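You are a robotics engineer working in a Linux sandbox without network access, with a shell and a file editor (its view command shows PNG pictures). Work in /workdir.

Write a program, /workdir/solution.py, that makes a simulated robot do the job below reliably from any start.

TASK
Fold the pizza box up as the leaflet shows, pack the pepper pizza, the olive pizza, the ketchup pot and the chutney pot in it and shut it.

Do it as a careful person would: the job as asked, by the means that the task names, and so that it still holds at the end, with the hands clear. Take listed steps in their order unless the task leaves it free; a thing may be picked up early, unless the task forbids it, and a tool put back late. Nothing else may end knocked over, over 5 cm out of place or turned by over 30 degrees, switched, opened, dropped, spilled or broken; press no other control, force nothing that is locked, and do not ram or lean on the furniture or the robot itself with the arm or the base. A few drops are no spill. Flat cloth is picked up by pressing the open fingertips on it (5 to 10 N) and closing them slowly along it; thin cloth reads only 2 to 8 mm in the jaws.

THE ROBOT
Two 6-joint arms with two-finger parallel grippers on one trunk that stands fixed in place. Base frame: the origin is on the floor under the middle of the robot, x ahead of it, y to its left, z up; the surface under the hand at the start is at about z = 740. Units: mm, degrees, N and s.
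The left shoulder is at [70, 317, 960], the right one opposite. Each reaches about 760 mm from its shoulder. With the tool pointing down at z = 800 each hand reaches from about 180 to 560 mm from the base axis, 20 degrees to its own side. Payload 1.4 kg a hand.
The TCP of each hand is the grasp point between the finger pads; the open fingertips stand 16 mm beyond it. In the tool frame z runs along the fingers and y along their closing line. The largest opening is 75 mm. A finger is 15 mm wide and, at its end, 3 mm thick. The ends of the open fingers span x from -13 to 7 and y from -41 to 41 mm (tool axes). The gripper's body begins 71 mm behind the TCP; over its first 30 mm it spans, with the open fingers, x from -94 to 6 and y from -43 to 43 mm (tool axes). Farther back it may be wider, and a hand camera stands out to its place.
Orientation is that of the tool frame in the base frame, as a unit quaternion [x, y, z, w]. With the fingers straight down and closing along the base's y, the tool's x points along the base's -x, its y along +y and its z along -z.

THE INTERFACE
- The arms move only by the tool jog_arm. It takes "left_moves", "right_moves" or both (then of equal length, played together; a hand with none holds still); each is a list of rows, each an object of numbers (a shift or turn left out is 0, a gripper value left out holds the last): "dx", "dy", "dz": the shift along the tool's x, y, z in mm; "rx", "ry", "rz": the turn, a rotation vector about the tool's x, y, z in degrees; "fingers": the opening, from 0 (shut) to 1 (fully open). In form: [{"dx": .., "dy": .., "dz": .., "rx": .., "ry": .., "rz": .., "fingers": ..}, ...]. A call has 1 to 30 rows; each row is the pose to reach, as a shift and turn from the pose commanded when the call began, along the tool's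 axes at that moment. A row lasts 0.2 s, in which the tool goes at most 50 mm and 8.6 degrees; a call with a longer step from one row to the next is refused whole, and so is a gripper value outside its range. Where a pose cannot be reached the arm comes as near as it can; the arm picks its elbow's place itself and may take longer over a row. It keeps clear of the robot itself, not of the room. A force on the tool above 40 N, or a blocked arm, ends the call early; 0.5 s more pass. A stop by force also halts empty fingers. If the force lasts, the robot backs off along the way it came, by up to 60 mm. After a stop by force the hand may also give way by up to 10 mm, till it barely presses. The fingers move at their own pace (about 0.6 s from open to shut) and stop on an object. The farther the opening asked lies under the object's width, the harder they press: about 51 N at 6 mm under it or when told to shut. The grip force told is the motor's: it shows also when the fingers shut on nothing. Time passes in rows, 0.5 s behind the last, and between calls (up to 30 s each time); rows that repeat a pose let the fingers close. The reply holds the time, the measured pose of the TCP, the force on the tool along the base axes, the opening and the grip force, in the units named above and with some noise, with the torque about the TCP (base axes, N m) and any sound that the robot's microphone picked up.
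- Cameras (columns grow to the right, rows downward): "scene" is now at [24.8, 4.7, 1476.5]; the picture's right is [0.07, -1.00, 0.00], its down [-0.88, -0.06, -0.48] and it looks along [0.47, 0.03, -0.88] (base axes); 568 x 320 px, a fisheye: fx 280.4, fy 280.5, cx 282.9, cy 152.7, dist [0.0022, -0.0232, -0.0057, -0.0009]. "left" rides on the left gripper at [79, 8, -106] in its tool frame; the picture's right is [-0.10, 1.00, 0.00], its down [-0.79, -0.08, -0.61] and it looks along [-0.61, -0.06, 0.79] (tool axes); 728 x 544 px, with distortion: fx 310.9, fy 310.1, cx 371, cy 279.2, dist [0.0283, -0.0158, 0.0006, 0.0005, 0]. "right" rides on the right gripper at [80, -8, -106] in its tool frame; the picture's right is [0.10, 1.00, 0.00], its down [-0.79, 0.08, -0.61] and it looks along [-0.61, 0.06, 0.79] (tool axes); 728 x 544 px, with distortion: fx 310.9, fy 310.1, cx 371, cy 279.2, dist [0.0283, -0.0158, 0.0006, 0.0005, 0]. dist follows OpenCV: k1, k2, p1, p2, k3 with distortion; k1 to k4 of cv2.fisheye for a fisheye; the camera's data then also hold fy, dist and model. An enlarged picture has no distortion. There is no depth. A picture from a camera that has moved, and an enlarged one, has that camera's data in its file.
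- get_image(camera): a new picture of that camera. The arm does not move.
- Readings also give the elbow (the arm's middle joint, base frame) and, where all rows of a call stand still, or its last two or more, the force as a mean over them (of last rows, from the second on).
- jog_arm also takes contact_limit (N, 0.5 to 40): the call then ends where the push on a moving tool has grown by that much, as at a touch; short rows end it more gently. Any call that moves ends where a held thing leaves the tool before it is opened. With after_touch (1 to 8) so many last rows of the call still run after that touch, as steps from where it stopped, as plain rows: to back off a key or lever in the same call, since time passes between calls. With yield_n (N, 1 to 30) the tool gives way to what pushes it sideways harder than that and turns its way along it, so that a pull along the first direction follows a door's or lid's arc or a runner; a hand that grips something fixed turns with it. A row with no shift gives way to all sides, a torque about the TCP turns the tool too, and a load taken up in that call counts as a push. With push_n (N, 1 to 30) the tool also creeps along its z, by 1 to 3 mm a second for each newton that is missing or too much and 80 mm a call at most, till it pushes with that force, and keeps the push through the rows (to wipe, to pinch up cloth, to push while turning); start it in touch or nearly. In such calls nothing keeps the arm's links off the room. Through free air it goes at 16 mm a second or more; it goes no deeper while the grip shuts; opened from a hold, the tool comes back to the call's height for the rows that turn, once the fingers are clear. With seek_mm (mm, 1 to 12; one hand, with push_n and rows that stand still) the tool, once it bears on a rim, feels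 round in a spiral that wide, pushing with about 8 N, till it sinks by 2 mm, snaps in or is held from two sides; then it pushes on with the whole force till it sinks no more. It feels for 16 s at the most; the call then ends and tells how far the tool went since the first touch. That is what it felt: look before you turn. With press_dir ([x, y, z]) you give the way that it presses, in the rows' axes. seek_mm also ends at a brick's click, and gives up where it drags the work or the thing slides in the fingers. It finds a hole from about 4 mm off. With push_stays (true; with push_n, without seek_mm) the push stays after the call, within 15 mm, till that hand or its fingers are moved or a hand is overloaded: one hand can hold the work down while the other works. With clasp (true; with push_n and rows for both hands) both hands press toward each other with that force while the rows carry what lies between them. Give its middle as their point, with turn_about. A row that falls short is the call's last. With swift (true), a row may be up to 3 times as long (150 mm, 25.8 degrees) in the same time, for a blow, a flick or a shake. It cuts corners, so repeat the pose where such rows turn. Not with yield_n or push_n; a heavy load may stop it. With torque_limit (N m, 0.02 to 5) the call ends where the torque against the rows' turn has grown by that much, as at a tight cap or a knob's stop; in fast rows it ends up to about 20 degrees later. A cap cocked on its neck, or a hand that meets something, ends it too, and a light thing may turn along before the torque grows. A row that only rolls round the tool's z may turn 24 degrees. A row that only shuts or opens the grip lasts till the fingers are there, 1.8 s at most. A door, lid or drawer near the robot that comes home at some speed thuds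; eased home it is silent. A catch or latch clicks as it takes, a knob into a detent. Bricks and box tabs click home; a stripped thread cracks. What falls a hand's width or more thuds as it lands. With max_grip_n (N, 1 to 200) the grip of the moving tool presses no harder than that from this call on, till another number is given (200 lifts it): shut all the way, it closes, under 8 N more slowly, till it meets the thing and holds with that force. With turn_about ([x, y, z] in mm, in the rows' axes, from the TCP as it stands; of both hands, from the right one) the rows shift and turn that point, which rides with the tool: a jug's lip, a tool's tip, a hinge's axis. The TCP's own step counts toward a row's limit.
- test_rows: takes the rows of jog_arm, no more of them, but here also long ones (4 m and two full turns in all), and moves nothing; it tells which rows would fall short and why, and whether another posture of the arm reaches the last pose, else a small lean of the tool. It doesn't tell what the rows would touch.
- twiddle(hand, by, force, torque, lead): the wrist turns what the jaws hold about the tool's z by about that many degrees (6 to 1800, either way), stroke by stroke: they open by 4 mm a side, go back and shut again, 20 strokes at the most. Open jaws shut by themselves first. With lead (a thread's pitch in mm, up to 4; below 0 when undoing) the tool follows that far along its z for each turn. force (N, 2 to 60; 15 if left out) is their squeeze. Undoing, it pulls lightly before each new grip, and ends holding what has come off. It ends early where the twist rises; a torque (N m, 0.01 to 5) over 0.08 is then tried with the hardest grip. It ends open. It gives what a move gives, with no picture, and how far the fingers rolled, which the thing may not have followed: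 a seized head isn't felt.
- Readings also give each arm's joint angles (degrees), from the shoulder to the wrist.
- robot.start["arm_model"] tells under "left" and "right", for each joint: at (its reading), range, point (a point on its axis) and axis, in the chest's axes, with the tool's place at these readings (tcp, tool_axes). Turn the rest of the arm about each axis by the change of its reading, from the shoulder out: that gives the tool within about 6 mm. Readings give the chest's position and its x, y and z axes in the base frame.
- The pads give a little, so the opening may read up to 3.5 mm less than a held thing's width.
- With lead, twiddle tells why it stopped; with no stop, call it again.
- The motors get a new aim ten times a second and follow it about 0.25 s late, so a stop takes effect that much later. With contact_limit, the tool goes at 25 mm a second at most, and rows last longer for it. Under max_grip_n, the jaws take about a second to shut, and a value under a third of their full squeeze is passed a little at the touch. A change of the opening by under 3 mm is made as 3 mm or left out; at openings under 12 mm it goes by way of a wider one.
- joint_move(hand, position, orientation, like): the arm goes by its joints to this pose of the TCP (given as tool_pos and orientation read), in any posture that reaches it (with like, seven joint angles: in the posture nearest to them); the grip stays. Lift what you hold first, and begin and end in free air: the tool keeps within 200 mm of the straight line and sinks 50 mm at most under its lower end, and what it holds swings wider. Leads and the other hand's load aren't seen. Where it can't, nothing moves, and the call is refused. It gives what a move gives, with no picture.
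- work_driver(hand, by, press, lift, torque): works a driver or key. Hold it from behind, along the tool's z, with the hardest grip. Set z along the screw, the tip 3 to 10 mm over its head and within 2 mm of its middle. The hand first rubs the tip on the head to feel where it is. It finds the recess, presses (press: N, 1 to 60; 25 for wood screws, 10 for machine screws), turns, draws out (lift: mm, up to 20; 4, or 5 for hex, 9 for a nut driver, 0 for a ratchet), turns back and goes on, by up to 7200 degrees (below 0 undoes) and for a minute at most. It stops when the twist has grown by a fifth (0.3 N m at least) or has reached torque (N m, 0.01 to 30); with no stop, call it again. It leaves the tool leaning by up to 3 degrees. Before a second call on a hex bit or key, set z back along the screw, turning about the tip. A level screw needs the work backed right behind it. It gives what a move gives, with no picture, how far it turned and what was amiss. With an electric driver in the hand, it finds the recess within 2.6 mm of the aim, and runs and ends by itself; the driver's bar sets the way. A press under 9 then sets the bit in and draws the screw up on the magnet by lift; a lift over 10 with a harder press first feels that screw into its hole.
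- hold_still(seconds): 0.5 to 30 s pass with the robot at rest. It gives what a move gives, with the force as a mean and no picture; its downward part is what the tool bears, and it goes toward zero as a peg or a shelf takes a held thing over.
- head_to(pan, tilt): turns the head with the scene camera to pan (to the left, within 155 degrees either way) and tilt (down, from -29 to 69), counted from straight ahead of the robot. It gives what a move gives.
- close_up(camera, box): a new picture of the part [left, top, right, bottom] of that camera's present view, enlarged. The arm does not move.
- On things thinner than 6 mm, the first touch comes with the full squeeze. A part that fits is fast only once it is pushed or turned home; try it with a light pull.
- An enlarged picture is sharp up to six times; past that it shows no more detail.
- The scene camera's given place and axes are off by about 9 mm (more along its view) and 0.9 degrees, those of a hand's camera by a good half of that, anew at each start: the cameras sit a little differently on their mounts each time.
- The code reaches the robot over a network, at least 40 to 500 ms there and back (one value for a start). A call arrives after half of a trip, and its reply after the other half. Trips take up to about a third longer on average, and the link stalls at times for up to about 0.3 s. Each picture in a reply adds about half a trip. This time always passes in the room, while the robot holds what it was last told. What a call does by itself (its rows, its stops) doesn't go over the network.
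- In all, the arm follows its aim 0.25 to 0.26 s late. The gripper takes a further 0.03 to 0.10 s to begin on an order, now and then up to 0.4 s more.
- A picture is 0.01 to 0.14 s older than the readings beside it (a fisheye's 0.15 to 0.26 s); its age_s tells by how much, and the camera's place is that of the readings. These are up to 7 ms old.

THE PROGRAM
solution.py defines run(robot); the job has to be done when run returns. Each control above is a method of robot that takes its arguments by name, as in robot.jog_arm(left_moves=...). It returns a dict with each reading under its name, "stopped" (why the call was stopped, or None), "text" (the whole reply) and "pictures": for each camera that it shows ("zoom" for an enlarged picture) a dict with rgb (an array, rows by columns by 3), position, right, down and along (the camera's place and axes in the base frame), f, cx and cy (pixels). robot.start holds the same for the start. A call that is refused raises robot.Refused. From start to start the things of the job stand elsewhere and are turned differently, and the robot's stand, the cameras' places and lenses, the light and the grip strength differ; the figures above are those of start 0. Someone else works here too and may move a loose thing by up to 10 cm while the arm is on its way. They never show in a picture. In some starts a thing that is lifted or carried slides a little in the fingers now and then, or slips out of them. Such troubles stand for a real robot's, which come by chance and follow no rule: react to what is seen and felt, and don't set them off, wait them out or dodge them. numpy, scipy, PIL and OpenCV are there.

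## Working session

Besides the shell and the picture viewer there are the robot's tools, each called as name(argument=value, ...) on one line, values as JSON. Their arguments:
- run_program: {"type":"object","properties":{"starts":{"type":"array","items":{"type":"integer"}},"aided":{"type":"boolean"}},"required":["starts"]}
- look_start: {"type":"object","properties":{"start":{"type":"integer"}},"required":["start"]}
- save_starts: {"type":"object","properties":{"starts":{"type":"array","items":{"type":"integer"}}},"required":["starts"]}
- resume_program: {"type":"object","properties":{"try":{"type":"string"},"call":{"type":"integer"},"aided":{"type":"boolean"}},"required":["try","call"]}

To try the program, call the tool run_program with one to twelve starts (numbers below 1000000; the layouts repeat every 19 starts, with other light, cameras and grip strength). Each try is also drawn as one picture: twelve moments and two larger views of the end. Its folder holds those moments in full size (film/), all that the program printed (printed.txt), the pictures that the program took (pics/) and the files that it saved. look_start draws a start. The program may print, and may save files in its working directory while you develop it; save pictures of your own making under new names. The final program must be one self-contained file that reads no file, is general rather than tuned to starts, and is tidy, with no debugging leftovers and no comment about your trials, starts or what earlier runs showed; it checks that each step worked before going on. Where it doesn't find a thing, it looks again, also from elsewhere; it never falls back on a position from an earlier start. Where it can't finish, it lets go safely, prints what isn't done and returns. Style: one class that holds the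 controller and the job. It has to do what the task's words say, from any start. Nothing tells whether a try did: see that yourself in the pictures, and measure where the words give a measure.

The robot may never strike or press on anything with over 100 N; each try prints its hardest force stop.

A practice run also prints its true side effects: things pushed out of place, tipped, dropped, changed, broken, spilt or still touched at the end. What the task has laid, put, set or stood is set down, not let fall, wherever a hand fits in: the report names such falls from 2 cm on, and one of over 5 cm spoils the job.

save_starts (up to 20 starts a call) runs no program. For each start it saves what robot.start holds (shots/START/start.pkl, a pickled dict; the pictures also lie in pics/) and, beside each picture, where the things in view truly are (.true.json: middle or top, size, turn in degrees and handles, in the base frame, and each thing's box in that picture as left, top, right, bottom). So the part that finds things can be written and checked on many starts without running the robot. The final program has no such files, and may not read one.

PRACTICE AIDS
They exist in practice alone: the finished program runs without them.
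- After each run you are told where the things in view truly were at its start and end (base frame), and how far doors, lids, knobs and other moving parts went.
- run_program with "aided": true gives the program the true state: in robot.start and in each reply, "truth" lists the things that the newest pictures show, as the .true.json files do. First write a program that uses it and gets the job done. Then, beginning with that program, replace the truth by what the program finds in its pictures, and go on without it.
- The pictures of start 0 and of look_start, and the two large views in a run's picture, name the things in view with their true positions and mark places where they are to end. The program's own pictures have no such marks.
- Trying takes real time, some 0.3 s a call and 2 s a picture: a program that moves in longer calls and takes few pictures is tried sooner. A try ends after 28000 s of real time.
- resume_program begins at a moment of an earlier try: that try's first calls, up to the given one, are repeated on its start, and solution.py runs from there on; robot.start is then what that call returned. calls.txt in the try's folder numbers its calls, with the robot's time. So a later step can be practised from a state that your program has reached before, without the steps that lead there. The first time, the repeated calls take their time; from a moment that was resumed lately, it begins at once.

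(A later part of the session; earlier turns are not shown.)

```bash
cd /workdir; ls; wc -l src/*; cat mk.sh; cat dev/a1.py; cat dev/base1.py; ls runs 2>/dev/null | tail -20
```

```text
__pycache__
dev
mk.sh
pics
runs
shots
solution.py
src
src_ctx10
src_ctx11
src_ctx12
src_ctx13
src_ctx13a
src_ctx14
src_ctx15
src_ctx16a
src_ctx16b
src_ctx8
src_ctx9
start0
tmp
   184 src/a_head.py
   326 src/b_arm.py
    98 src/c1_pictures.py
   147 src/c2_survey.py
   149 src/c3_calibrate.py
    99 src/c4_box.py
    93 src/d_plan.py
   212 src/e_fold.py
   178 src/f_straddle.py
   129 src/g_slide.py
   212 src/h_pack.py
   183 src/i_shut.py
   394 src/j_job.py
    46 src/x_dev.py
  2450 total
#!/bin/bash
# mk.sh experiment.py [state.pkl] : builds a development solution.py
cd /workdir; cat src/[a-w]*.py src/x_dev.py dev/base1.py > solution.py
if [ -n "$2" ]; then python -c "
import base64,zlib,sys; print('BLOB=%r'%base64.b64encode(zlib.compress(open('$2','rb').read())).decode())" >> solution.py; else echo "BLOB=None" >> solution.py; fi
cat $1 >> solution.py; python -m py_compile solution.py
def run(robot):
    s=E(robot)
    if BLOB: s.restore(BLOB); s.get_ready=lambda:None
    try: s.do_job()
    except Exception:
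        import traceback; s.log('CRASH',traceback.format_exc()); print('CRASH')
    s.log('END',s.undone[:1],s.final())
class E(Dev):
    """aided runs log the truth beside what the program sees (USE=2), or let it stand in (USE=0); views are recorded"""
    USE=2; zero=None; last='ready'
    def fake(s): return type(s.robot).__name__=='Fake'
    def aided(s): return 'pizza box' in s.T
    def note(s,tag,*a):
        def f(x):
            if isinstance(x,dict): return x['hand'][0]+str({k:(np.round(v,1).tolist() if k=='spot' else v) for k,v in x.items() if k in('flip','lean','x','most','askew','back','spot','side')})
            return np.round(x,2) if x is not None else ''
        s.log(tag,s.undone[0],*map(f,a),'box',s.box,'cpu',round(time.process_time()))
    def checkpoint(s,what):
        what=s.undone[0]; s.log('LOOKED',what,s.final(),'SEEN',' '.join(f"{ab(n)}{a:.0f}" for n,a in s.angles.items() if abs(a)>3)); s.save(str(s.calls)+'_'+what.replace(' ','_'))
    def let_go(s):
        import sys; s.log('TROUBLE',repr(sys.exc_info()[1])); super().let_go()
    def mapped(s,n):
        t=s.T[n]; z=s.zero or (s.box,s.box); p=s.absolute(s.relative(vec(*t['centre'][:2],t['yaw']),z[0]),z[1]); return p
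    def calibrate(s):
        fits,tips=super().calibrate()
        if s.aided(): s.zero=(s.tbox(),s.box.copy())
        s.log('calibrated',s.box-s.tbox(),{c:(len(f),tips.get(c) is not None,round(abs(s.misfits(f,tips.get(c),s.offsets[c],s.mounts[c],s.box))[12:].max(),1)) for c,f in fits.items()})
    def view_of(s,camera,raw):
        v=super().view_of(camera,raw); v['call']=s.calls; return v
    def record(s,kind,view,**k):
        if s.fake(): return
        s.recs=getattr(s,'recs',0)+1
        st={a:getattr(s,a) for a in('box','angles','doubts','things','obstacles','table','palette','opening','offsets','mounts','locked')}
        png=cv2.imencode('.png',view['rgb'])[1]
        pickle.dump(dict(kind=kind,undone=s.undone[0],view={a:b for a,b in view.items() if a!='rgb'},png=png,state=st,q={h:s.joints(h) for h in HANDS},fresh=s.fresh,
            tbox=s.mapped('pizza box') if s.aided() else s.box,tang=s.tang(),tthings={n:s.mapped(n) for n in list(PLACES)+['serving tray'] if n in s.T},**k),open(f'rec_{s.calls:04d}_{s.recs:03d}.pkl','wb'))
    def peek(s,h): pass
    def fit_box(s,view,doubts,doubt=11.):
        if s.fake(): return np.r_[s.box[:3],0],dict(s.angles),90
        if view.get('recorded') is None: s.record('box',view,doubt=doubt); view['recorded']=s.recs
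        q,B,sc=super().fit_box(view,doubts,doubt)
        if not s.aided(): s.log('fit',view['recorded'],view['camera'],doubt,q-np.r_[s.box,0],{ab(n):round(B[n]) for n in B if doubts[n]>3},round(sc)); return q,B,sc
        p=s.mapped('pizza box'); p[2]=s.box[2]+(p[2]-s.box[2]+180)%360-180
        A={**s.angles,**{n:a for n,a in s.tang().items() if n in s.fresh}}
        bad={ab(n):(round(A[n]),round(B[n])) for n in A if n in s.fresh and doubts[n]>3 and abs(A[n]-B[n])>9}
        miss=bad or (abs(q[:3]-p)>[10,10,4]).any(); s.log('MISS' if miss else 'fit',view['recorded'],view['camera'],doubt,q-np.r_[p,0],{ab(n):round(B[n]-A[n]) for n in A if doubts[n]>3},bad,round(sc))
        return (np.r_[p,0],A,90) if s.USE==0 else (q,B,sc)
    def find_thing(s,view,n,*a):
        p,sc=super().find_thing(view,n,*a)
        if view.get('recorded') is None: s.record('thing',view,name=n,args=a); view['recorded']=s.recs
        if sc>.2: s.log('thing',view['recorded'],view['camera'],n,round(float(sc),2),(p-s.mapped(n))[:2] if n in s.T else p)
        return p,sc
    def find_tray(s,view,*a):
        p,sc=super().find_tray(view,*a); s.log('tray seen',view['camera'],round(float(sc),2),(p-s.mapped('serving tray'))[:2] if 'serving tray' in s.T and s.zero else p); return p,sc
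    def sight(s,h,n): return s.things[n] if s.fake() else super().sight(h,n)
    def look_at_things(s):
        if not(s.fake() and len(s.things)>1): super().look_at_things()
085_start58
085_start62
085_start65
085_start66
085_start68
085_start70
085_start73
085_start75
086_start76
086_start78
086_start79
086_start80
086_start81
086_start82
086_start83
086_start85
086_start87
086_start88
086_start90
086_start91
```

```bash
cd /workdir; cat src/a_head.py src/f_straddle.py
```

```text
"""Folds a pizza box from its flat blank, packs two pizzas and two pots into it and shuts it.

Lengths are mm and angles degrees. The box frame has its origin on the table under the middle of the
base, x toward the box's right side, y toward its lid and z up.
"""
import collections
import itertools
import re

import cv2
import numpy as np
from scipy.ndimage import grey_erosion, map_coordinates
from scipy.optimize import least_squares
from scipy.spatial.transform import Rotation

HANDS = ('left', 'right')
OTHER = {'left': 'right', 'right': 'left'}
TABLE = 740.0
X, Y, Z = np.eye(3)

# The arms: six joints each, the left one mirrored.
MIRROR = {'left': -1, 'right': 1}
JOINT_MIN = np.array([-148.0, -88, 24, -88, 2, -118])
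JOINT_MAX = np.array([173.0, 118, 175, 88, 178, 118])
STIFFNESS = np.array([300.0, 380, 300, 13, 14, 11])  # N m / rad
UPPER_ARM, FOREARM, WRIST, ELBOW_BEND = 264.0, 252.3, 73.8, 13.77
WRIST_TO_TCP = np.array([44.0, 0, 166.5])
OPEN, TIP = 75.0, 16.0
PARKED = np.array([-75.0, 0, 95, 85, 90, 0])
PLATFORM = np.array([[-120.0, -395, 797], [167, 395, 885]])
# Balls that fill a finger (x, y beyond its pad, z, radius) and the rest of the hand (x, y, z, radius).
FINGER_BALLS = np.array([[0, 3, 0, 4], [-18, 3, 0, 4], [-2, 7, -19, 8], [-36, 7, -19, 8], [-8, 14, -44, 14],
                         [-40, 14, -44, 14], [-72, 14, -44, 14], [-15, 16, -66, 20], [-72, 16, -66, 20.0]])
HAND_BALLS = np.array([[-44, 0, -88, 45], [-44, 0, -125, 38], [-44, 0, -166, 42], [82, 0, -115, 26],
                       [42, 0, -125, 16], [5, 0, -130, 16.0]])
LINK_RADII = np.array([46.0, 40, 42, 38, 38, 40, 48, 52, 45, 45])
# The further room that each ball needs between the two arms.
ARM_MARGINS = np.r_[np.zeros(2 * len(FINGER_BALLS) + len(HAND_BALLS)), 0, 0, 10, 10, 10, 10, 20, 25, 28, 28]


def mirrored(outline):
    return [(-x, y) for x, y in outline[::-1]]


def symmetric(half):
    return half + mirrored(half)


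# The blank. Each panel: its parent, a point on its crease, the axis it folds about, its outline.
PANELS = {
    'base': (None, None, None, symmetric([(101.6, -96.6), (101.6, 96.6)])),
    'front wall': ('base', (0, -96.6), -X, symmetric([(102.4, -146.6), (102.4, -96.6)])),
    'wall top': ('front wall', (0, -146.6), -X, symmetric([(98, -153.3), (98, -146.6)])),
    'inner wall': ('wall top', (0, -153.3), -X, symmetric(
        [(37.6, -199.3), (40.7, -202.6), (71.2, -202.6), (73.7, -199.3), (94.9, -199.3), (97.7, -153.3)])),
    'back wall': ('base', (0, 96.6), X, symmetric([(101.5, 96.6), (101.5, 146.7)])),
    'lid': ('back wall', (0, 146.7), X, symmetric([(97.1, 146.7), (97.1, 329.5)])),
    'flap': ('lid', (0, 329.5), X, symmetric([(92, 329.5), (80.3, 371.4)])),
}
SIDES = {'right': 1, 'left': -1}
for _side, _sign in SIDES.items():
    _flip = list if _sign > 0 else mirrored
    PANELS.update({
        f'{_side} side': ('base', (_sign * 101.6, 0), -_sign * Y, _flip(
            [(101.6, -93.1), (151.5, -93.1), (151.5, 93.1), (101.6, 93.1)])),
        f'{_side} front ear': (f'{_side} side', (0, -93.1), -X, _flip(
            [(104.8, -93.1), (104.8, -151.8), (138.3, -151.8), (148.8, -133), (148.8, -93.1)])),
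        f'{_side} back ear': (f'{_side} side', (0, 93.1), X, _flip(
            [(105, 93.1), (149.2, 93.1), (149.2, 130), (139.3, 149.5), (105, 149.5)])),
        f'{_side} wing': ('lid', (_sign * 97.1, 0), -_sign * Y, _flip(
            [(97.1, 153), (104.8, 154.2), (112.9, 159.3), (122, 168.8), (131.2, 182), (139.3, 198.3),
             (139.3, 306), (97.1, 322.8)])),
    })
SLOT = [(37.2, -92), (74.5, -92), (74.5, -87), (37.2, -87)]
CARD = 3.0
# How far each kind of panel is overbent, the angle at which it should then rest, and the least that will do.
BENDS = {'side': (157, 90, 86), 'flap': (116, 54, 42), 'wing': (170, 94, 92)}
# The angles that the front wall holds once its tabs are in their slots.
LOCKED = {'front wall': 90, 'wall top': 84, 'inner wall': 96, 'left front ear': 90, 'right front ear': 90, 'left side': 90, 'right side': 90}
# The steepest tilt of a hand that stands on the card.
TILT = 38.0
# What goes into the box, and where; the tray that it comes on.
PLACES = {'pepper pizza': (-24, 42), 'olive pizza': (-24, -30), 'ketchup pot': (59, 42), 'chutney pot': (59, -30)}
SIZES = {'pizza': (114, 52, 22), 'pot': (46, 46, 32), 'tray': (150, 300, 14)}
FLOOR = 4.0
# The least force by which a thing is held: a pizza keeps a dent from 7 N on.
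GRIPS = {'pizza': 3.2, 'pot': 6.0}
TRIES = 7
HEAD_POSES = (-8, 62), (-14, 60), (-30, 58), (12, 58), (-8, 62)
# The least likeness by which a pizza or a pot is known in a picture.
LIKENESS = 0.3
LEANS = range(-30, 31, 10)
# The room that the folded box takes with its lid laid back.
OPEN_BOX = np.array([[-104.0, -99, 0], [104, 360, 53]])
# The steps in x, y and turn by which slides of the box are planned.
LATTICE = np.array([20, 20, 7.5])
# What has to lie on the table.
BORNE = np.array([[-50, -50, 0], [50, -50, 0], [-50, 100, 0], [50, 100, 0], [0, 300, 0.0]])


def vec(*values):
    return np.array(values, float)


def unit(v):
    return v / (np.linalg.norm(v, axis=-1, keepdims=True) + 1e-12)


def turn(vector):
    """Rotation matrices of rotation vectors in degrees."""
    v = np.radians(np.asarray(vector, float))
    return Rotation.from_rotvec(v.reshape(-1, 3)).as_matrix().reshape(v.shape + (3,))


def turn_vector(matrix):
    return np.degrees(Rotation.from_matrix(matrix.reshape(-1, 3, 3)).as_rotvec()).reshape(matrix.shape[:-1])


def about(axis, angle):
    """Rotation matrices about the axis number 0, 1 or 2."""
    a = np.radians(angle)
    m = np.zeros(np.shape(a) + (3, 3))
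    i, j = (axis + 1) % 3, (axis + 2) % 3
    m[..., axis, axis] = 1
    m[..., i, i] = m[..., j, j] = np.cos(a)
    m[..., j, i] = np.sin(a)
    m[..., i, j] = -m[..., j, i]
    return m


def apply(matrix, v):
    return (matrix @ np.asarray(v, float)[..., None])[..., 0]


def cos_sin(angle):
    return np.cos(np.radians(angle)), np.sin(np.radians(angle))


def inside(outline, points):
    a = np.asarray(outline, float)
    b = np.roll(a, -1, 0)
    x, y = points[..., :1], points[..., 1:2]
    crossing = a[:, 0] + (y - a[:, 1]) * (b[:, 0] - a[:, 0]) / (b[:, 1] - a[:, 1] + 1e-12)
    return (((a[:, 1] > y) != (b[:, 1] > y)) & (x < crossing)).sum(-1) % 2 == 1


def box_distance(points, low, high):
    """Signed distance from an upright box."""
    d = np.maximum(low - points, points - high)
    return np.linalg.norm(np.maximum(d, 0), axis=-1) + np.minimum(d.max(-1), 0)


class Trouble(Exception):
    """A step did not work out."""


class PizzaBoxJob:
    """The controller of both arms and the job."""

    def __init__(self, robot):
        self.robot = robot
        self.reading = robot.start
        self.aim = {hand: self.read_pose(hand) for hand in HANDS}
        self.heard = ''
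        self.adrift = {hand: True for hand in HANDS}
        self.opening = {hand: OPEN for hand in HANDS}
        self.offsets = {camera: np.zeros(6) for camera in HANDS + ('scene',)}
        self.trim = {hand: np.zeros(6) for hand in HANDS}
        self.mounts = {camera: np.zeros(6) for camera in HANDS + ('scene',)}
        self.random = np.random.default_rng(0)
        self.palette = {}
        self.overview = self.table = self.box = None
        self.angles = {name: 0.0 for name in PANELS if name != 'base'}
        self.doubts = {name: 0.0 for name in self.angles}
        self.locked, self.home, self.undone = False, None, ['find the blank']
        self.sides = list(SIDES)
        self.tries = collections.Counter()
        self.shunned = []
        self.obstacles = {}
        self.things = {}
        self.borders = self.border_points()
        self.rim = [column[self.borders[3] == 0] for column in self.borders[:3]]
        self.outlines = [np.vstack([np.linspace(a, b, 1 + int(np.linalg.norm(a - b) / 40), endpoint=False) for a, b in zip(outline, np.roll(outline, -1, 0))])
                         for outline in (np.array(panel[3]) for panel in PANELS.values())]

    # ---------------------------------------------------------------- folding a panel with one hand

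    def straddle_options(self, name):
        """Ways to fold a panel with one hand: one finger pins its parent down, the other takes its edge."""
        hinge, push, width, shifts = self.crease_of(name)
        options = []
        for shift, lean, flip in itertools.product(shifts, (-26, -13, 0, 13), (1, -1)):
            middle = hinge + shift * np.cross(push, Z)
            near, far = middle + (OPEN - 6 - width) * push, middle + (width + 6) * push
            axes = [self.tool_axes(push, -tilt, lean, flip) for tilt in (0, 0, 20, TILT + 3, TILT)]
            options.append(self.option(axes, [near + 65 * Z, near, near, near, far], OPEN, flip, (lean / 25) ** 2,
                                       foot=middle + 15 * push, hinge=middle, push=push, width=width, lean=lean, flip=flip))
        family = [other for other in self.angles if name in (other, PANELS[other][0])]
        return self.clear_of_card(options, self.angles, family + [other for other in PANELS if self.lies_flat(other, self.angles)]) or options

    @staticmethod
    def crease_of(name):
        """A flat panel's crease, the way from its edge to the crease, its width and places along it."""
        if name == 'flap':
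            return vec(0, 329.5, CARD / 2), -Y, 41.9, (-45, 0, 45)
        sign = SIDES[name.split()[0]]
        if name.endswith('wing'):
            return vec(sign * 97.1, 252, CARD / 2), -sign * X, 42.2, (-32, 0, 32)
        return vec(sign * 101.6, 0, CARD / 2), -sign * X, 49.9, (-60, -30, 0, 30, 60)

    def span(self, width, foothold, depth, angle):
        """The tool's tilt and opening at which the outer finger holds a panel at this angle, its edge so deep in the jaws."""
        c, s = cos_sin(angle)
        ahead, up = foothold + width * c + CARD / 2 * s, width * s - CARD / 2 * c - CARD / 2
        tilt = min(np.degrees(np.arctan2(up, ahead) - np.arcsin(min(depth / np.hypot(ahead, up), 1))), TILT)
        if angle - tilt < 90 and angle < 90 + TILT:
            return tilt, np.dot((ahead, up), cos_sin(tilt))
        radius = min(foothold * cos_sin(TILT)[1] + CARD, width - 12)
        ahead, up = foothold + radius * c + CARD / 2 * s, radius * s - CARD / 2 * c - CARD / 2
        return np.degrees(np.arctan2(up, ahead)), np.hypot(ahead, up)

    def straddle(self, way, angle, goal, dip):
        """One stroke that bends a panel on from this angle; at a flat one the outer finger dips by some degrees.
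        Gives the angle that it should have reached."""
        hand, flip, push, width = way['hand'], way['flip'], way['push'], way['width']
        frame = self.box_frame(way['frame'])[1]
        c, s = cos_sin(angle)
        for foothold in np.arange(width + 7, 0, -0.5):
            depth = min(width * s, max(width - foothold * cos_sin(TILT)[1], 12))
            if self.span(width, foothold, depth, angle)[1] < OPEN - 6:
                break
        foot = way['hinge'] + foothold * push + (CARD / 2 + 6 * abs(cos_sin(way['lean'])[1])) * Z

        def pose(place, tilt, opening, press, lift, asked):
            axes = self.tool_axes(push, -tilt, way['lean'], flip)
            row = self.stroke(way, place, -press * Z, opening, axes)
            q = self.stroke(way, place, opening=opening, axes=axes)[:6]
            row[:6] += self.spring(hand, q, vec(0, -flip * opening / 2, TIP), frame @ axes @ (-lift * Z))
            return np.r_[row[:6], asked]

        tilt, opening = self.span(width, foothold, depth, angle)
        dip *= angle < 6
        self.settle(hand, pose(foot + 8 * Z, tilt, OPEN, 0, 0, OPEN))
        self.move({hand: [pose(foot - 3 * Z, tilt, OPEN, 0, 0, OPEN)]}, 4)
        foot = self.felt(way)
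        trim = self.trim[hand]
        self.move({hand: [pose(foot, tilt - dip, OPEN, press, 0, OPEN) for press in (10, 22)]}, 6)
        self.bear_down(hand, pose(foot, tilt - dip, OPEN, 22, 0, OPEN), flip, 22)
        squeeze = np.interp(angle, [6, 20], [20, 12])
        self.move({hand: [pose(foot, tilt - dip, opening, 24, 0, opening - 10)]}, 6, rest=3, max_grip_n=squeeze)
        self.st(f'squeeze{squeeze:.0f} a{angle:.0f} dip{dip:.0f} d{foothold:.0f} h{depth:.0f} t{tilt:.0f} w{opening:.0f}', hand, flip)
        slack = self.reading[hand + '_grip_width'] - opening
        reached, steep, held = angle, 0.0, True
        limit = min(goal, 154 if foothold > 35 and angle > 45 else 140)
        while reached < limit and held:
            rows = []
            for _ in range(4 if reached < 8 else 3):
                reached = min(reached + 4 + reached / 30, limit)
                tilt, opening = self.span(width, foothold, depth, reached)
                steep = np.clip((reached - tilt - 25) / 25, 0, 1)
                opening += slack * (1 - steep)
                rows.append(pose(foot, tilt - dip * max(0.6 - reached / 60, 0), opening, 24, 3 * (1 - steep), opening - 8 + 6.5 * steep))
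                if np.dot((foothold, 0) + width * vec(*cos_sin(reached)), cos_sin(tilt)) < 2:
                    limit = reached
                if reached == limit:
                    break
            held = self.move({hand: rows}, 6, holding=steep < 0.9, max_grip_n=(squeeze if reached < 25 else 12) + 5 * steep)
            self.st(f'to {reached:.0f} t{tilt:.0f} w{opening:.0f}', hand, flip)
            held &= self.reading[hand + '_grip_width'] < opening + 4.5 and (depth > 10 or self.reading[hand + '_gripper_force'] > 1.5)
            lacking = np.clip(self.force(hand)[2], 20, 26) - self.force(hand)[2]
            self.trim[hand] = self.trim[hand] + self.spring(hand, rows[-1][:6], TIP * Z, -np.clip(lacking, -6, 6) * Z) * [1, 1, 1, 0, 0, 0]
        radius = np.linalg.norm((foothold, 0) - self.reading[hand + '_grip_width'] * vec(*cos_sin(tilt)))
        if limit > 140 and reached > 135 and foothold > 1.42 * self.reading[hand + '_grip_width']:
            self.trim[hand] = trim
            return self.press_over(way, foot[2], radius, tilt, goal)
        foot, opening, tilt = np.r_[self.felt(way)[:2], foot[2]], self.reading[hand + '_grip_width'], max(tilt, 25 * steep)
        if held or depth > 10:
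            stages = (min(opening + 8, OPEN), 20), ((opening + OPEN) / 2, 15), (OPEN, 10)
            self.move({hand: [pose(foot, tilt, wider, press, 0, wider) for wider, press in stages]}, 8, max_grip_n=200)
            opening = OPEN
        self.trim[hand] = trim
        self.move({hand: [pose(foot + height * Z, tilt, wider, 0, 0, wider) for height, wider in ((8, opening), (25, OPEN))]}, 14, rest=2, max_grip_n=200)
        self.st('rest', hand, flip)
        return reached

    def swing_place(self, way, angle, out=0.0):
        """Where the fingertip that swings a side is at this angle: under its edge at first, later on its outer face."""
        def along(angle):
            c, s = cos_sin(angle)
            return s * Z - c * way['push']

        place = way['hinge'] + 50 * along(angle) - 10 * along(max(angle, 90 - way['back'])) + CARD / 2 * along(angle - 90) - out * way['push']
        return np.r_[place[:2], max(place[2], 2) + 6 * abs(cos_sin(way['lean'])[1])]

    def swing_options(self, name):
        """Ways to swing a side that has begun to rise far over the base, with one finger."""
        hinge, push, _, _ = self.crease_of(name)
        start, options = self.angles[name], []
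        for shift, back, lean, flip in itertools.product((-50, 0, 50), (32, 18), range(-26, 27, 13), (1, -1)):
            way = dict(hinge=hinge + shift * np.cross(push, Z), push=push, back=back, lean=lean, flip=flip)
            first = self.swing_place(way, start, 14)
            places = [first + 60 * Z, first, self.swing_place(way, 90), self.swing_place(way, 160)]
            options.append(self.option(self.tool_axes(push, back, lean, flip), places, 40, -flip, (lean / 30) ** 2 + (32 - back) / 14, **way))
        return options

    def swing_side(self, way, start, goal):
        """Swings a side from this angle over to the goal and holds it there. From 135 degrees on its ears are levered
        against the walls, which takes three times the force."""
        hand, push = way['hand'], way['push']

        def pose(angle, force=0.0, radial=0.0):
            (c, s), (ahead, up) = cos_sin(angle), cos_sin(angle + np.interp(angle, [90, 135, 160], [0, 15, 4]))[::-1]
            return self.stroke(way, self.swing_place(way, angle), force * (ahead * push + up * Z) + radial * (c * push - s * Z))

        self.settle(hand, self.stroke(way, self.swing_place(way, start, 14) + 4 * Z))
        self.move({hand: [self.stroke(way, self.swing_place(way, start, 8))]}, 5)
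        radial = np.interp(start, [10, 60], [8 if way['back'] < 25 else 4, 0])
        stages = [(start, 0, 0), (start, 1, radial), (start + 14, 6, radial), (max(start + 20, 70), 6, 0), (130, 6, 0), (140, 19, 0), (goal, 20, 0)]
        for first, last in zip(stages, stages[1:]):
            self.move({hand: [pose(*stage) for stage in np.linspace(first, last, 5 + int(last[0] - first[0]) // 8)[1:]]}, 6, max_grip_n=200)
            self.st(f'swing {last[0]:.0f}', hand, way['finger'])
        for force in (24, 28):
            if self.felt(way)[2] < self.swing_place(way, goal)[2] + 2 or self.force(hand)[2] > 27:
                break
            self.move({hand: [pose(goal, force)]}, rest=2)
            self.st(f'swing more {force}', hand, way['finger'])
        self.call('hold_still', seconds=10)
        self.st(f'dwell z{self.swing_place(way, goal)[2]:.0f}', hand, way['finger'])
        self.move({hand: [pose(angle, force) for angle, force in ((140, 8), (125, 2), (110, 0), (95, 0), (80, 0))]
                   + [self.stroke(way, self.swing_place(way, 80) + 45 * Z)]}, 10, rest=2)
        self.st('rest', hand, way['finger'])

    def press_over(self, way, ground, radius, tilt, goal):
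        """Presses an overhanging panel down with the outer finger, as the hand comes upright. Gives the angle that it reached."""
        hand, push, outer = way['hand'], way['push'], dict(way, finger=-way['flip'])
        opening = self.reading[hand + '_grip_width']

        def bent():
            return 180 - np.degrees(np.arcsin(np.clip((self.felt(outer)[2] - ground) / radius, 0, 1)))

        def arc(angle):
            c, s = cos_sin(angle)
            return radius * (s * Z - c * push)

        def pose(angle, tilt, force):
            return self.stroke(outer, crease + arc(angle), force * (0.22 * push - Z), opening, self.tool_axes(push, -tilt, way['lean'], way['flip']))

        start = bent()
        crease = self.felt(outer) - arc(start)
        stages = [(start, tilt, 19), (start + 3, 22, 19), (start + 6, 4, 19), (goal, -2, 17), (goal, -2, 22), (goal, -2, 27), (goal, -2, 32)]
        for first, last in zip(stages, stages[1:]):
            self.move({hand: [pose(*stage) for stage in np.linspace(first, last, 5)[1:]]}, 6, max_grip_n=200)
            self.st(f'over {last[1]} {last[2]} felt {bent():.0f} from {start:.0f} r{radius:.0f}', hand, -way['flip'])
            if last[1] < 0 and (bent() > goal or self.force(hand)[2] > 27):
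                break
        reached = bent()
        self.call('hold_still', seconds=10); self.st('dwell', hand, -way['flip'])
        self.move({hand: [pose(*stage) for stage in np.linspace((145, 0, 0), (65, 0, 0), 6)]}, 8)
        self.move({hand: [self.stroke(outer, crease + height * Z - 18 * push, opening=OPEN, axes=self.tool_axes(push, -20, way['lean'], way['flip']))
                          for height in (radius + 10, 60)]}, 14, rest=2)
        self.st('rest', hand, -way['flip'])
        return max(reached, 150)
```

```bash
cd /workdir; cat src/j_job.py
```

```text
    # ---------------------------------------------------------------- keeping track

    def set_box(self, pose):
        """Notes a new place of the box and of what is in it, and where the tray belongs if the box may touch it."""
        packed = {name: self.relative(place, self.box) for name, place in self.things.items() if name not in self.loose_things()}
        self.box = pose[:3]
        self.things.update({name: self.absolute(place, self.box) for name, place in packed.items()})
        if self.home is None and self.card_distance(self.in_box(self.tray_outline(self.things['tray'])), self.angles).min() < 25:
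            self.home = self.things['tray']

    def expect(self, doubt, **angles):
        """Notes at what angles a stroke should have left some creases, and how unsure that is."""
        for key, angle in angles.items():
            self.angles[key.replace('_', ' ')], self.doubts[key.replace('_', ' ')] = angle, doubt

    def expect_between(self, name, low, high):
        self.expect((high - low) / 4, **{name: (low + high) / 2})

    def search_box(self, view, doubt, slack):
        """Fits the box to a view with all creases in some doubt, first widely and then near the best place."""
        known, doubts = self.box, {name: max(value, slack * (name not in LOCKED or not self.locked)) for name, value in self.doubts.items()}
        self.box = self.fit_box(view, doubts, doubt)[0][:3]
        fit = self.fit_box(view, doubts)
        self.box = known
        return fit

    def box_fits(self):
        """Fits of the box to ever wider searches, at last from a hand."""
        points = self.in_room(self.shape_points(self.angles))
        for margin, doubt in ((45, 30), (150, 100)):
            view = self.picture('scene', np.vstack([points + margin * shift for shift in (X + Y, -X - Y, X - Y + Z)]))
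            if margin < 100:
                yield self.fit_box(view, self.doubts)
            yield self.search_box(view, doubt, doubt / 12)
        yield self.search_box(view, 30, 22)
        yield self.search_box(self.look_from_above(self.box), 100, 25)

    def look(self):
        """Parks the arms and sees where the box stands and how far it is folded."""
        self.park(*HANDS)
        fits = []
        for fit in self.box_fits():
            fits.append(fit)
            pose, angles, score = max(fits, key=lambda fit: fit[2])
            if score > 77 - len(fits):
                break
        if score < 50:
            raise Trouble('the box is not to be seen')
        self.angles = angles
        self.set_box(pose)
        self.doubts = {name: min(doubt, 2) for name, doubt in self.doubts.items()}
        if (self.angles['right wing'] > 80 or self.home is not None) and self.angles['back wall'] < 30:
            self.look_at_things()
        if self.angles['back wall'] + self.angles['lid'] > 160 and self.contents_show():
            self.expect_open()
            raise Trouble('the lid is still open')

    def contents_show(self):
        view = self.picture('scene', self.grid(self.box, 150, 150, 20).reshape(-1, 3))
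        return sum(self.find_thing(view, name, self.box, 90, {})[1] > 1.5 * LIKENESS for name in PLACES) > 1

    def expect_open(self):
        """Notes that the lid has sprung back."""
        self.expect(16, back_wall=58, lid=48, flap=60)

    def look_from_above(self, place):
        """A picture of a place on the table from the hand that gets the best view of it."""
        count, views = 2000, []
        axes = turn(self.random.uniform(-45, 45, (count, 3)) * [1, 1, 0]) @ about(2, self.random.uniform(-180, 180, count)) @ np.diag([-1.0, 1, -1])
        away = self.random.uniform(260, 460, count)
        places = vec(*place[:2], TABLE) - apply(axes, vec(80, 0, -106) + away[:, None] * vec(-0.4, 0, 0.92))
        for hand in HANDS:
            q = self.solve(hand, places, axes)
            free = (self.joint_margin(hand, q) > 8) & (self.clearance(hand, q, OPEN) > 60) & (places[:, 2] > TABLE + 130)
            views += [(far - 500 * (tool @ vec(0.4, 0, -0.92))[2], hand, posture) for far, tool, posture in zip(away[free], axes[free], q[free])]
        if not views:
            raise Trouble('no hand can look there')
        _, hand, posture = min(views, key=lambda view: view[0])
        self.travel(hand, np.r_[posture, OPEN], rest=2)
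        view = self.picture(hand)
        self.park(hand)
        return view

    def glance(self, way, most=35):
        """Sees the box from the hand that is about to work on it. Believes a shift only up to so much."""
        view = self.picture(way['hand'])
        pose, angles, score = self.fit_box(view, self.doubts)
        if score < 62:
            pose, angles, score = max((pose, angles, score + 4), self.fit_box(view, self.doubts, 35), key=lambda fit: fit[2])
        if score < 48 or (abs(pose[:3] - self.box) > [35, 35, 14]).any():
            raise Trouble('the box is not as it was')
        self.angles.update({name: angles[name] for name, doubt in self.doubts.items() if doubt > 3})
        way['frame'] = np.clip(pose, np.r_[self.box, 0] - most, np.r_[self.box, 0] + most)
        self.set_box(way['frame'])

    def thing_views(self):
        """Ever wider views for the pizzas and the pots, at last from a hand: each with the middle and reach of the search."""
        def around(pose, reach):
            return self.picture('scene', self.grid(pose, reach + 30, reach + 30, 20).reshape(-1, 3)), pose, reach

        tray = self.things['tray']
        view = around(tray, 190)[0]
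        pose, score = self.find_tray(view, tray, 120)
        if score < 0.1:
            pose, _ = self.find_tray(self.picture('scene'), tray, 400)
        self.things['tray'] = np.r_[pose[:2], tray[2] + (pose[2] - tray[2] + 90) % 180 - 90]
        yield [(view, pose, 190), around(self.box, 120)]
        yield [around(middle[:2] + shift, 150) for middle in (pose, self.box) for shift in itertools.product((-140, 140), repeat=2)]
        for middle in (pose, self.box):
            yield [(self.look_from_above(middle), middle, 190)]

    def look_at_things(self):
        """Finds the tray, the pizzas and the pots."""
        found = {}
        for views in self.thing_views():
            for name in PLACES:
                if name not in found:
                    pose, score = max((self.find_thing(view, name, middle, reach, found) for view, middle, reach in views), key=lambda fit: fit[1])
                    found.update({name: pose} if score > LIKENESS else {})
            self.things.update(found)
            if len(found) == len(PLACES):
                return
        raise Trouble(f'not to be seen: {", ".join(name for name in PLACES if name not in found)}')

    # ---------------------------------------------------------------- the job

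    def arrange(self, works, holds=None, shapes=()):
        """Chooses hands and postures for a step. Slides the box first where that makes the step easier."""
        for attempt in range(4):
            cost, _, way, hold = self.choose(works, holds, self.box[None], np.zeros(1))
            if attempt < 3 and not self.stands_well(shapes):
                cost = np.inf
            if cost < 1.5 + attempt or attempt == 3:
                break
            least, place, _, _ = self.choose(works, holds, *self.placements(*shapes))
            self.note('place', cost, least, place)
            if least >= cost - 0.2 or abs(place - self.box).max() < 1:
                break
            self.slide(place)
            self.look()
        if way is None:
            raise Trouble('no hand can get at it')
        self.note('plan', cost, way, hold)
        return way, hold

    def approach(self, way, most=35):
        """Brings a hand over its work and looks from there."""
        place = way['tcp'][0] + way['axes'][0] @ vec(0, way['finger'] * way['opening'] / 2, TIP)
        self.travel(way['hand'], self.stroke(way, place), rest=2)
        self.glance(way, most)

    def let_go(self):
        """Opens the hands a little and lifts them off their work, setting them more upright on the way.
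        Later plans shun the postures in which that was needed."""
        for hand in HANDS:
            if abs(self.aimed_joints(hand) - PARKED).max() > 8:
                self.shunned.append((hand, self.joints(hand)))
                self.trim[hand], tip, axes = np.zeros(6), self.fingertip(hand), self.pose(hand)[1]
                righting = 30 * np.cross(axes[:, 2], -Z)
                opening = min(self.reading[hand + '_grip_width'] + 14, OPEN)
                for heights in ((0,), (0, 0, 0), (15, 40, 70)):
                    points = [self.waypoint(hand, tip + height * Z, turn(righting * height / 70) @ axes, opening) for height in heights]
                    self.play({hand: self.rows_through(hand, points, 20)}, max_grip_n=200)
                    self.anchor(hand)

    def bend(self, name, enough=None):
        """Overbends a panel, stroke by stroke, till it stays up. Its first strokes are short ones."""
        most, enough = BENDS[name.split()[-1]][0], enough or BENDS[name.split()[-1]][1]
        way, _ = self.arrange(self.straddle_options(name))
        self.doubts[name] = max(self.doubts[name], 10)
        self.approach(way)
        start, last_strokes, reached = self.box, 2, 0
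        for dip in (0.2, 0.2, 0.8, 0.2, -0.4, 0.2, 1.3, 0.2, 0.8, 0.2):
            before = self.angles[name]
            last_strokes -= before > max(enough - 12, 30)
            if before >= enough or last_strokes < 0 or np.linalg.norm(self.box - start) > 25:
                break
            goal = most if before > 31 or before > 24 and reached > 69 else 52 + 0.8 * before
            self.expect_between(name, before - 8, 0.6 * goal + 4)
            reached = self.straddle(way, before, goal, dip)
            self.expect_between(name, before - 8, max(0.6 * reached + 4, before + 4) + 6 * (reached > 140))
            for ear in self.angles:
                if PANELS[ear][0] == name and reached > 140:
                    self.expect_between(ear, -50, 4)
            self.glance(way)
        self.doubts[name] = 4
        self.move({way['hand']: [self.stroke(way, self.felt(way) + 45 * Z, axes=way['axes'][2])]}, 20)

    def side_options(self, name):
        inward = self.crease_of(name)[1][0]
        spots = [(x * inward, y, cost) for x, cost in ((-15, 0), (15, 0), (40, 0.5)) for y in (-62, 0, 62)]
        return self.swing_options(name), self.hold_options(spots, self.angles)

    def fold_side(self, name):
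        """Starts a side with one hand. Then one hand holds the base down and the other overbends the side."""
        if self.angles[name] < 12:
            self.bend(name, 14)
            if self.angles[name] < 12:
                return
            self.park(*HANDS)
        try:
            way, hold = self.arrange(*self.side_options(name))
        except Trouble:
            if self.angles[name] > 55:
                raise
            return self.bend(name, 60)
        self.doubts[name] = max(self.doubts[name], 10)
        self.approach(hold)
        self.press(hold, 4 * way['push'])
        self.approach(way)
        start = self.angles[name]
        self.expect_between(name, start - 8, 102)
        for ear in self.angles:
            if PANELS[ear][0] == name:
                self.expect_between(ear, -55, 4)
        self.swing_side(way, start, BENDS['side'][0])
        self.glance(way)
        self.doubts[name] = 4
        self.let_up(hold)

    def turn_ear(self, ear):
        spots = [(x, y, 0) for x in (-55, 0, 55) for y in (-55, 0, 60)]
        way, hold = self.arrange(self.ear_options(ear), self.hold_options(spots, self.angles))
        self.approach(hold)
        self.press(hold)
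        self.doubts[ear] = max(self.doubts[ear], 12)
        self.approach(way)
        self.fold_ear(way, ear)
        self.let_up(hold)

    def roll_front(self):
        standing = self.angles['front wall'] > 84
        spots = [(x, y, cost) for x in (-55, 0, 55) for y, cost in ((25, 0), (48, 0.1), (68, 0.9))]
        way, hold = self.arrange(self.front_options(), self.hold_options(spots, self.angles))
        self.approach(hold)
        self.press(hold, 6 * Y)
        self.approach(way)
        for push in (14, 18, 11, 16, None):
            if self.angles['front wall'] > 20:
                break
            if push is None:
                raise Trouble('the front wall stays flat')
            self.lift_front(way, push)
            self.glance(way)
        self.heard = ''
        self.fold_inner_wall(way)
        self.seat_tabs(way)
        self.locked = 'click' in self.heard or standing and self.tries['lock the front wall'] > 2
        if self.locked:
            self.expect(0, **LOCKED)
        self.let_up(hold)

    def is_packed(self, name):
        """Whether a thing lies near its place in the box, clear of the ways of the wings, the flap and the back wall."""
        x, y, angle = self.relative(self.things[name], self.box)
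        half = vec(*SIZES[name.split()[-1]][:2]) / 2
        if name.endswith('pizza'):
            half = abs(about(2, angle)[:2, :2]) @ (half - 5) + 5
        return np.hypot(x - PLACES[name][0], y - PLACES[name][1]) < 18 and abs(x) + half[0] < 89 and -72 < y - half[1] and y + half[1] < 89

    def pack(self, name):
        """Puts a thing into the box, after bringing the box and the tray within one hand's reach."""
        for attempt in range(3):
            cost, way, goal = self.plan_carry(name)
            if cost < 1.5 + attempt or attempt == 2:
                break
            least, box, tray = self.plan_packing([other for other in PLACES if not self.is_packed(other)])
            self.note('packing', cost, least, box, tray)
            if not np.isfinite(least) or abs(np.r_[box - self.box, tray - self.things['tray']]).max() < 1:
                break
            if abs(box - self.box).max() > 1:
                self.slide(box)
                self.look()
            if abs(tray - self.things['tray']).max() > 1:
                self.draw_tray(tray)
            self.look()
        if not np.isfinite(cost):
            raise Trouble('no hand can get at it')
        self.note('plan', cost, way)
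        self.carry(name, way, goal)

    def tray_is_home(self):
        if self.home is None:
            return True
        off = self.things['tray'] - self.home
        return np.linalg.norm(off[:2]) < min(20 + 6 * self.tries['put the tray back'], 42) and abs(off[2]) < 14

    def raise_back(self):
        shapes = [{**self.angles, 'lid': angle} for angle in (15, 30, 50, 75)]
        way, hold = self.arrange(self.shut_options(), self.wall_options(), shapes)
        self.approach(hold)
        self.hold_wall(hold)
        self.approach(way, 4)
        self.raise_lid(way, hold)

    def shut(self):
        way, post = self.arrange(self.tuck_options(), self.post_options(), [self.angles])
        self.doubts.update({'back wall': 6, 'lid': 6})
        self.approach(way)
        try:
            self.shut_lid(way, post)
        except Trouble:
            self.expect_open()
            raise
        self.expect(20, back_wall=80)
        self.expect(30, lid=90, flap=85)

    def press_lid(self):
        """Presses the tucked lid down on the walls."""
        spots = [self.on_panel('lid', (x, 290, 0)) for x in (-40, 0, 40)]
        options = [self.option(about(2, roll) @ self.tool_axes(Y, 0, lean), [spot + 60 * Z, spot], 0, cost=(lean / 40) ** 2 + abs(spot[0]) / 80, spot=spot)
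                   for spot, roll, lean in itertools.product(spots, range(0, 360, 45), (-25, 0, 25))]
        way, _ = self.arrange(options)
        self.approach(way)
        hand, spot = way['hand'], way['spot']
        self.settle(hand, self.stroke(way, spot + 14 * Z))
        self.move({hand: [self.stroke(way, vec(*spot[:2], 53), -force * Z) for force in (0, 5, 9)]}, 4, rest=5)
        self.st('pressed', hand)
        self.move({hand: [self.stroke(way, spot + height * Z) for height in (0, 60)]}, 12)
        self.expect(8, lid=self.angles['lid'], back_wall=self.angles['back wall'])

    def get_ready(self):
        for hand in HANDS:
            q = self.aimed_joints(hand)
            self.move({hand: [np.r_[q[0], PARKED[1:5], q[5], OPEN], np.r_[PARKED, OPEN]]}, 45)
        for pan, tilt in HEAD_POSES:
            self.call('head_to', pan=pan, tilt=tilt)
            self.call('hold_still', seconds=0.5)
            try:
                self.calibrate()
                self.look_at_things()
                break
            except Trouble as trouble:
                print(f'find the blank: {trouble}')
                self.park(*HANDS)
        else:
            raise Trouble('the things of the job are not all to be seen')
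        places = self.placements()
        self.sides.sort(key=lambda side: self.choose(*self.side_options(f'{side} side'), *places)[0]
                        + self.choose(self.straddle_options(f'{side} side'), None, *places)[0])

    def steps(self):
        """The steps of the job in their order: what to do, whether it is done, and how to do it."""
        angles = self.angles
        raised, swing = angles['back wall'] > 30, angles['back wall'] + angles['lid']

        def bend(name, settled):
            what = f'fold the {name}'
            return what, settled or angles[name] > BENDS[name.split()[-1]][2] - 2 * max(self.tries[what] - 1, 0), self.fold_side if name.endswith('side') else self.bend, name

        def ears(end, settled):
            return [(f'turn in the {ear}', settled or angles[ear] > 72, self.turn_ear, ear) for ear in (f'left {end} ear', f'right {end} ear')]

        sides = [bend(f'{side} side', self.locked or angles[f'{side} front ear'] > 30) for side in self.sides]
        return [*sides, *ears('front', self.locked), ('lock the front wall', self.locked, self.roll_front),
                *ears('back', raised or len(self.loose_things()) < len(self.things)), *[bend(name, raised) for name in ('flap', 'left wing', 'right wing')],
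                *[(f'pack the {name}', raised or self.is_packed(name), self.pack, name) for name in PLACES],
                ('put the tray back', self.tray_is_home(), self.draw_tray, self.home),
                ('raise the back wall', angles['back wall'] > max(38 - 3 * max(self.tries['raise the back wall'] - 1, 0), 30), self.raise_back),
                ('shut the lid', swing > 160, self.shut),
                ('press the lid home', swing > 177 - 2 * self.tries['press the lid home'], self.press_lid)]

    def work(self):
        """Looks, takes the first step that isn't done and looks again, till all are done."""
        while True:
            what = 'see the box'
            try:
                self.look()
                self.checkpoint(what)
                left = [step for step in self.steps() if not step[1]]
                self.undone = [step[0] for step in left]
                if not left:
                    return
                what, _, step, *arguments = left[0]
                if self.tries[what] < TRIES:
                    step(*arguments)
            except Trouble as trouble:
                print(f'{what}: {trouble}')
                self.let_go()
            else:
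                self.shunned = []
            self.tries[what] += 1
            if self.tries[what] > TRIES:
                return

    def do_job(self):
        try:
            self.get_ready()
            self.work()
        except (Trouble, self.robot.Refused) as trouble:
            print(trouble)
            self.let_go()
        print('Not done: ' + '; '.join(self.undone) if self.undone else 'The box is folded, packed and shut.')
```

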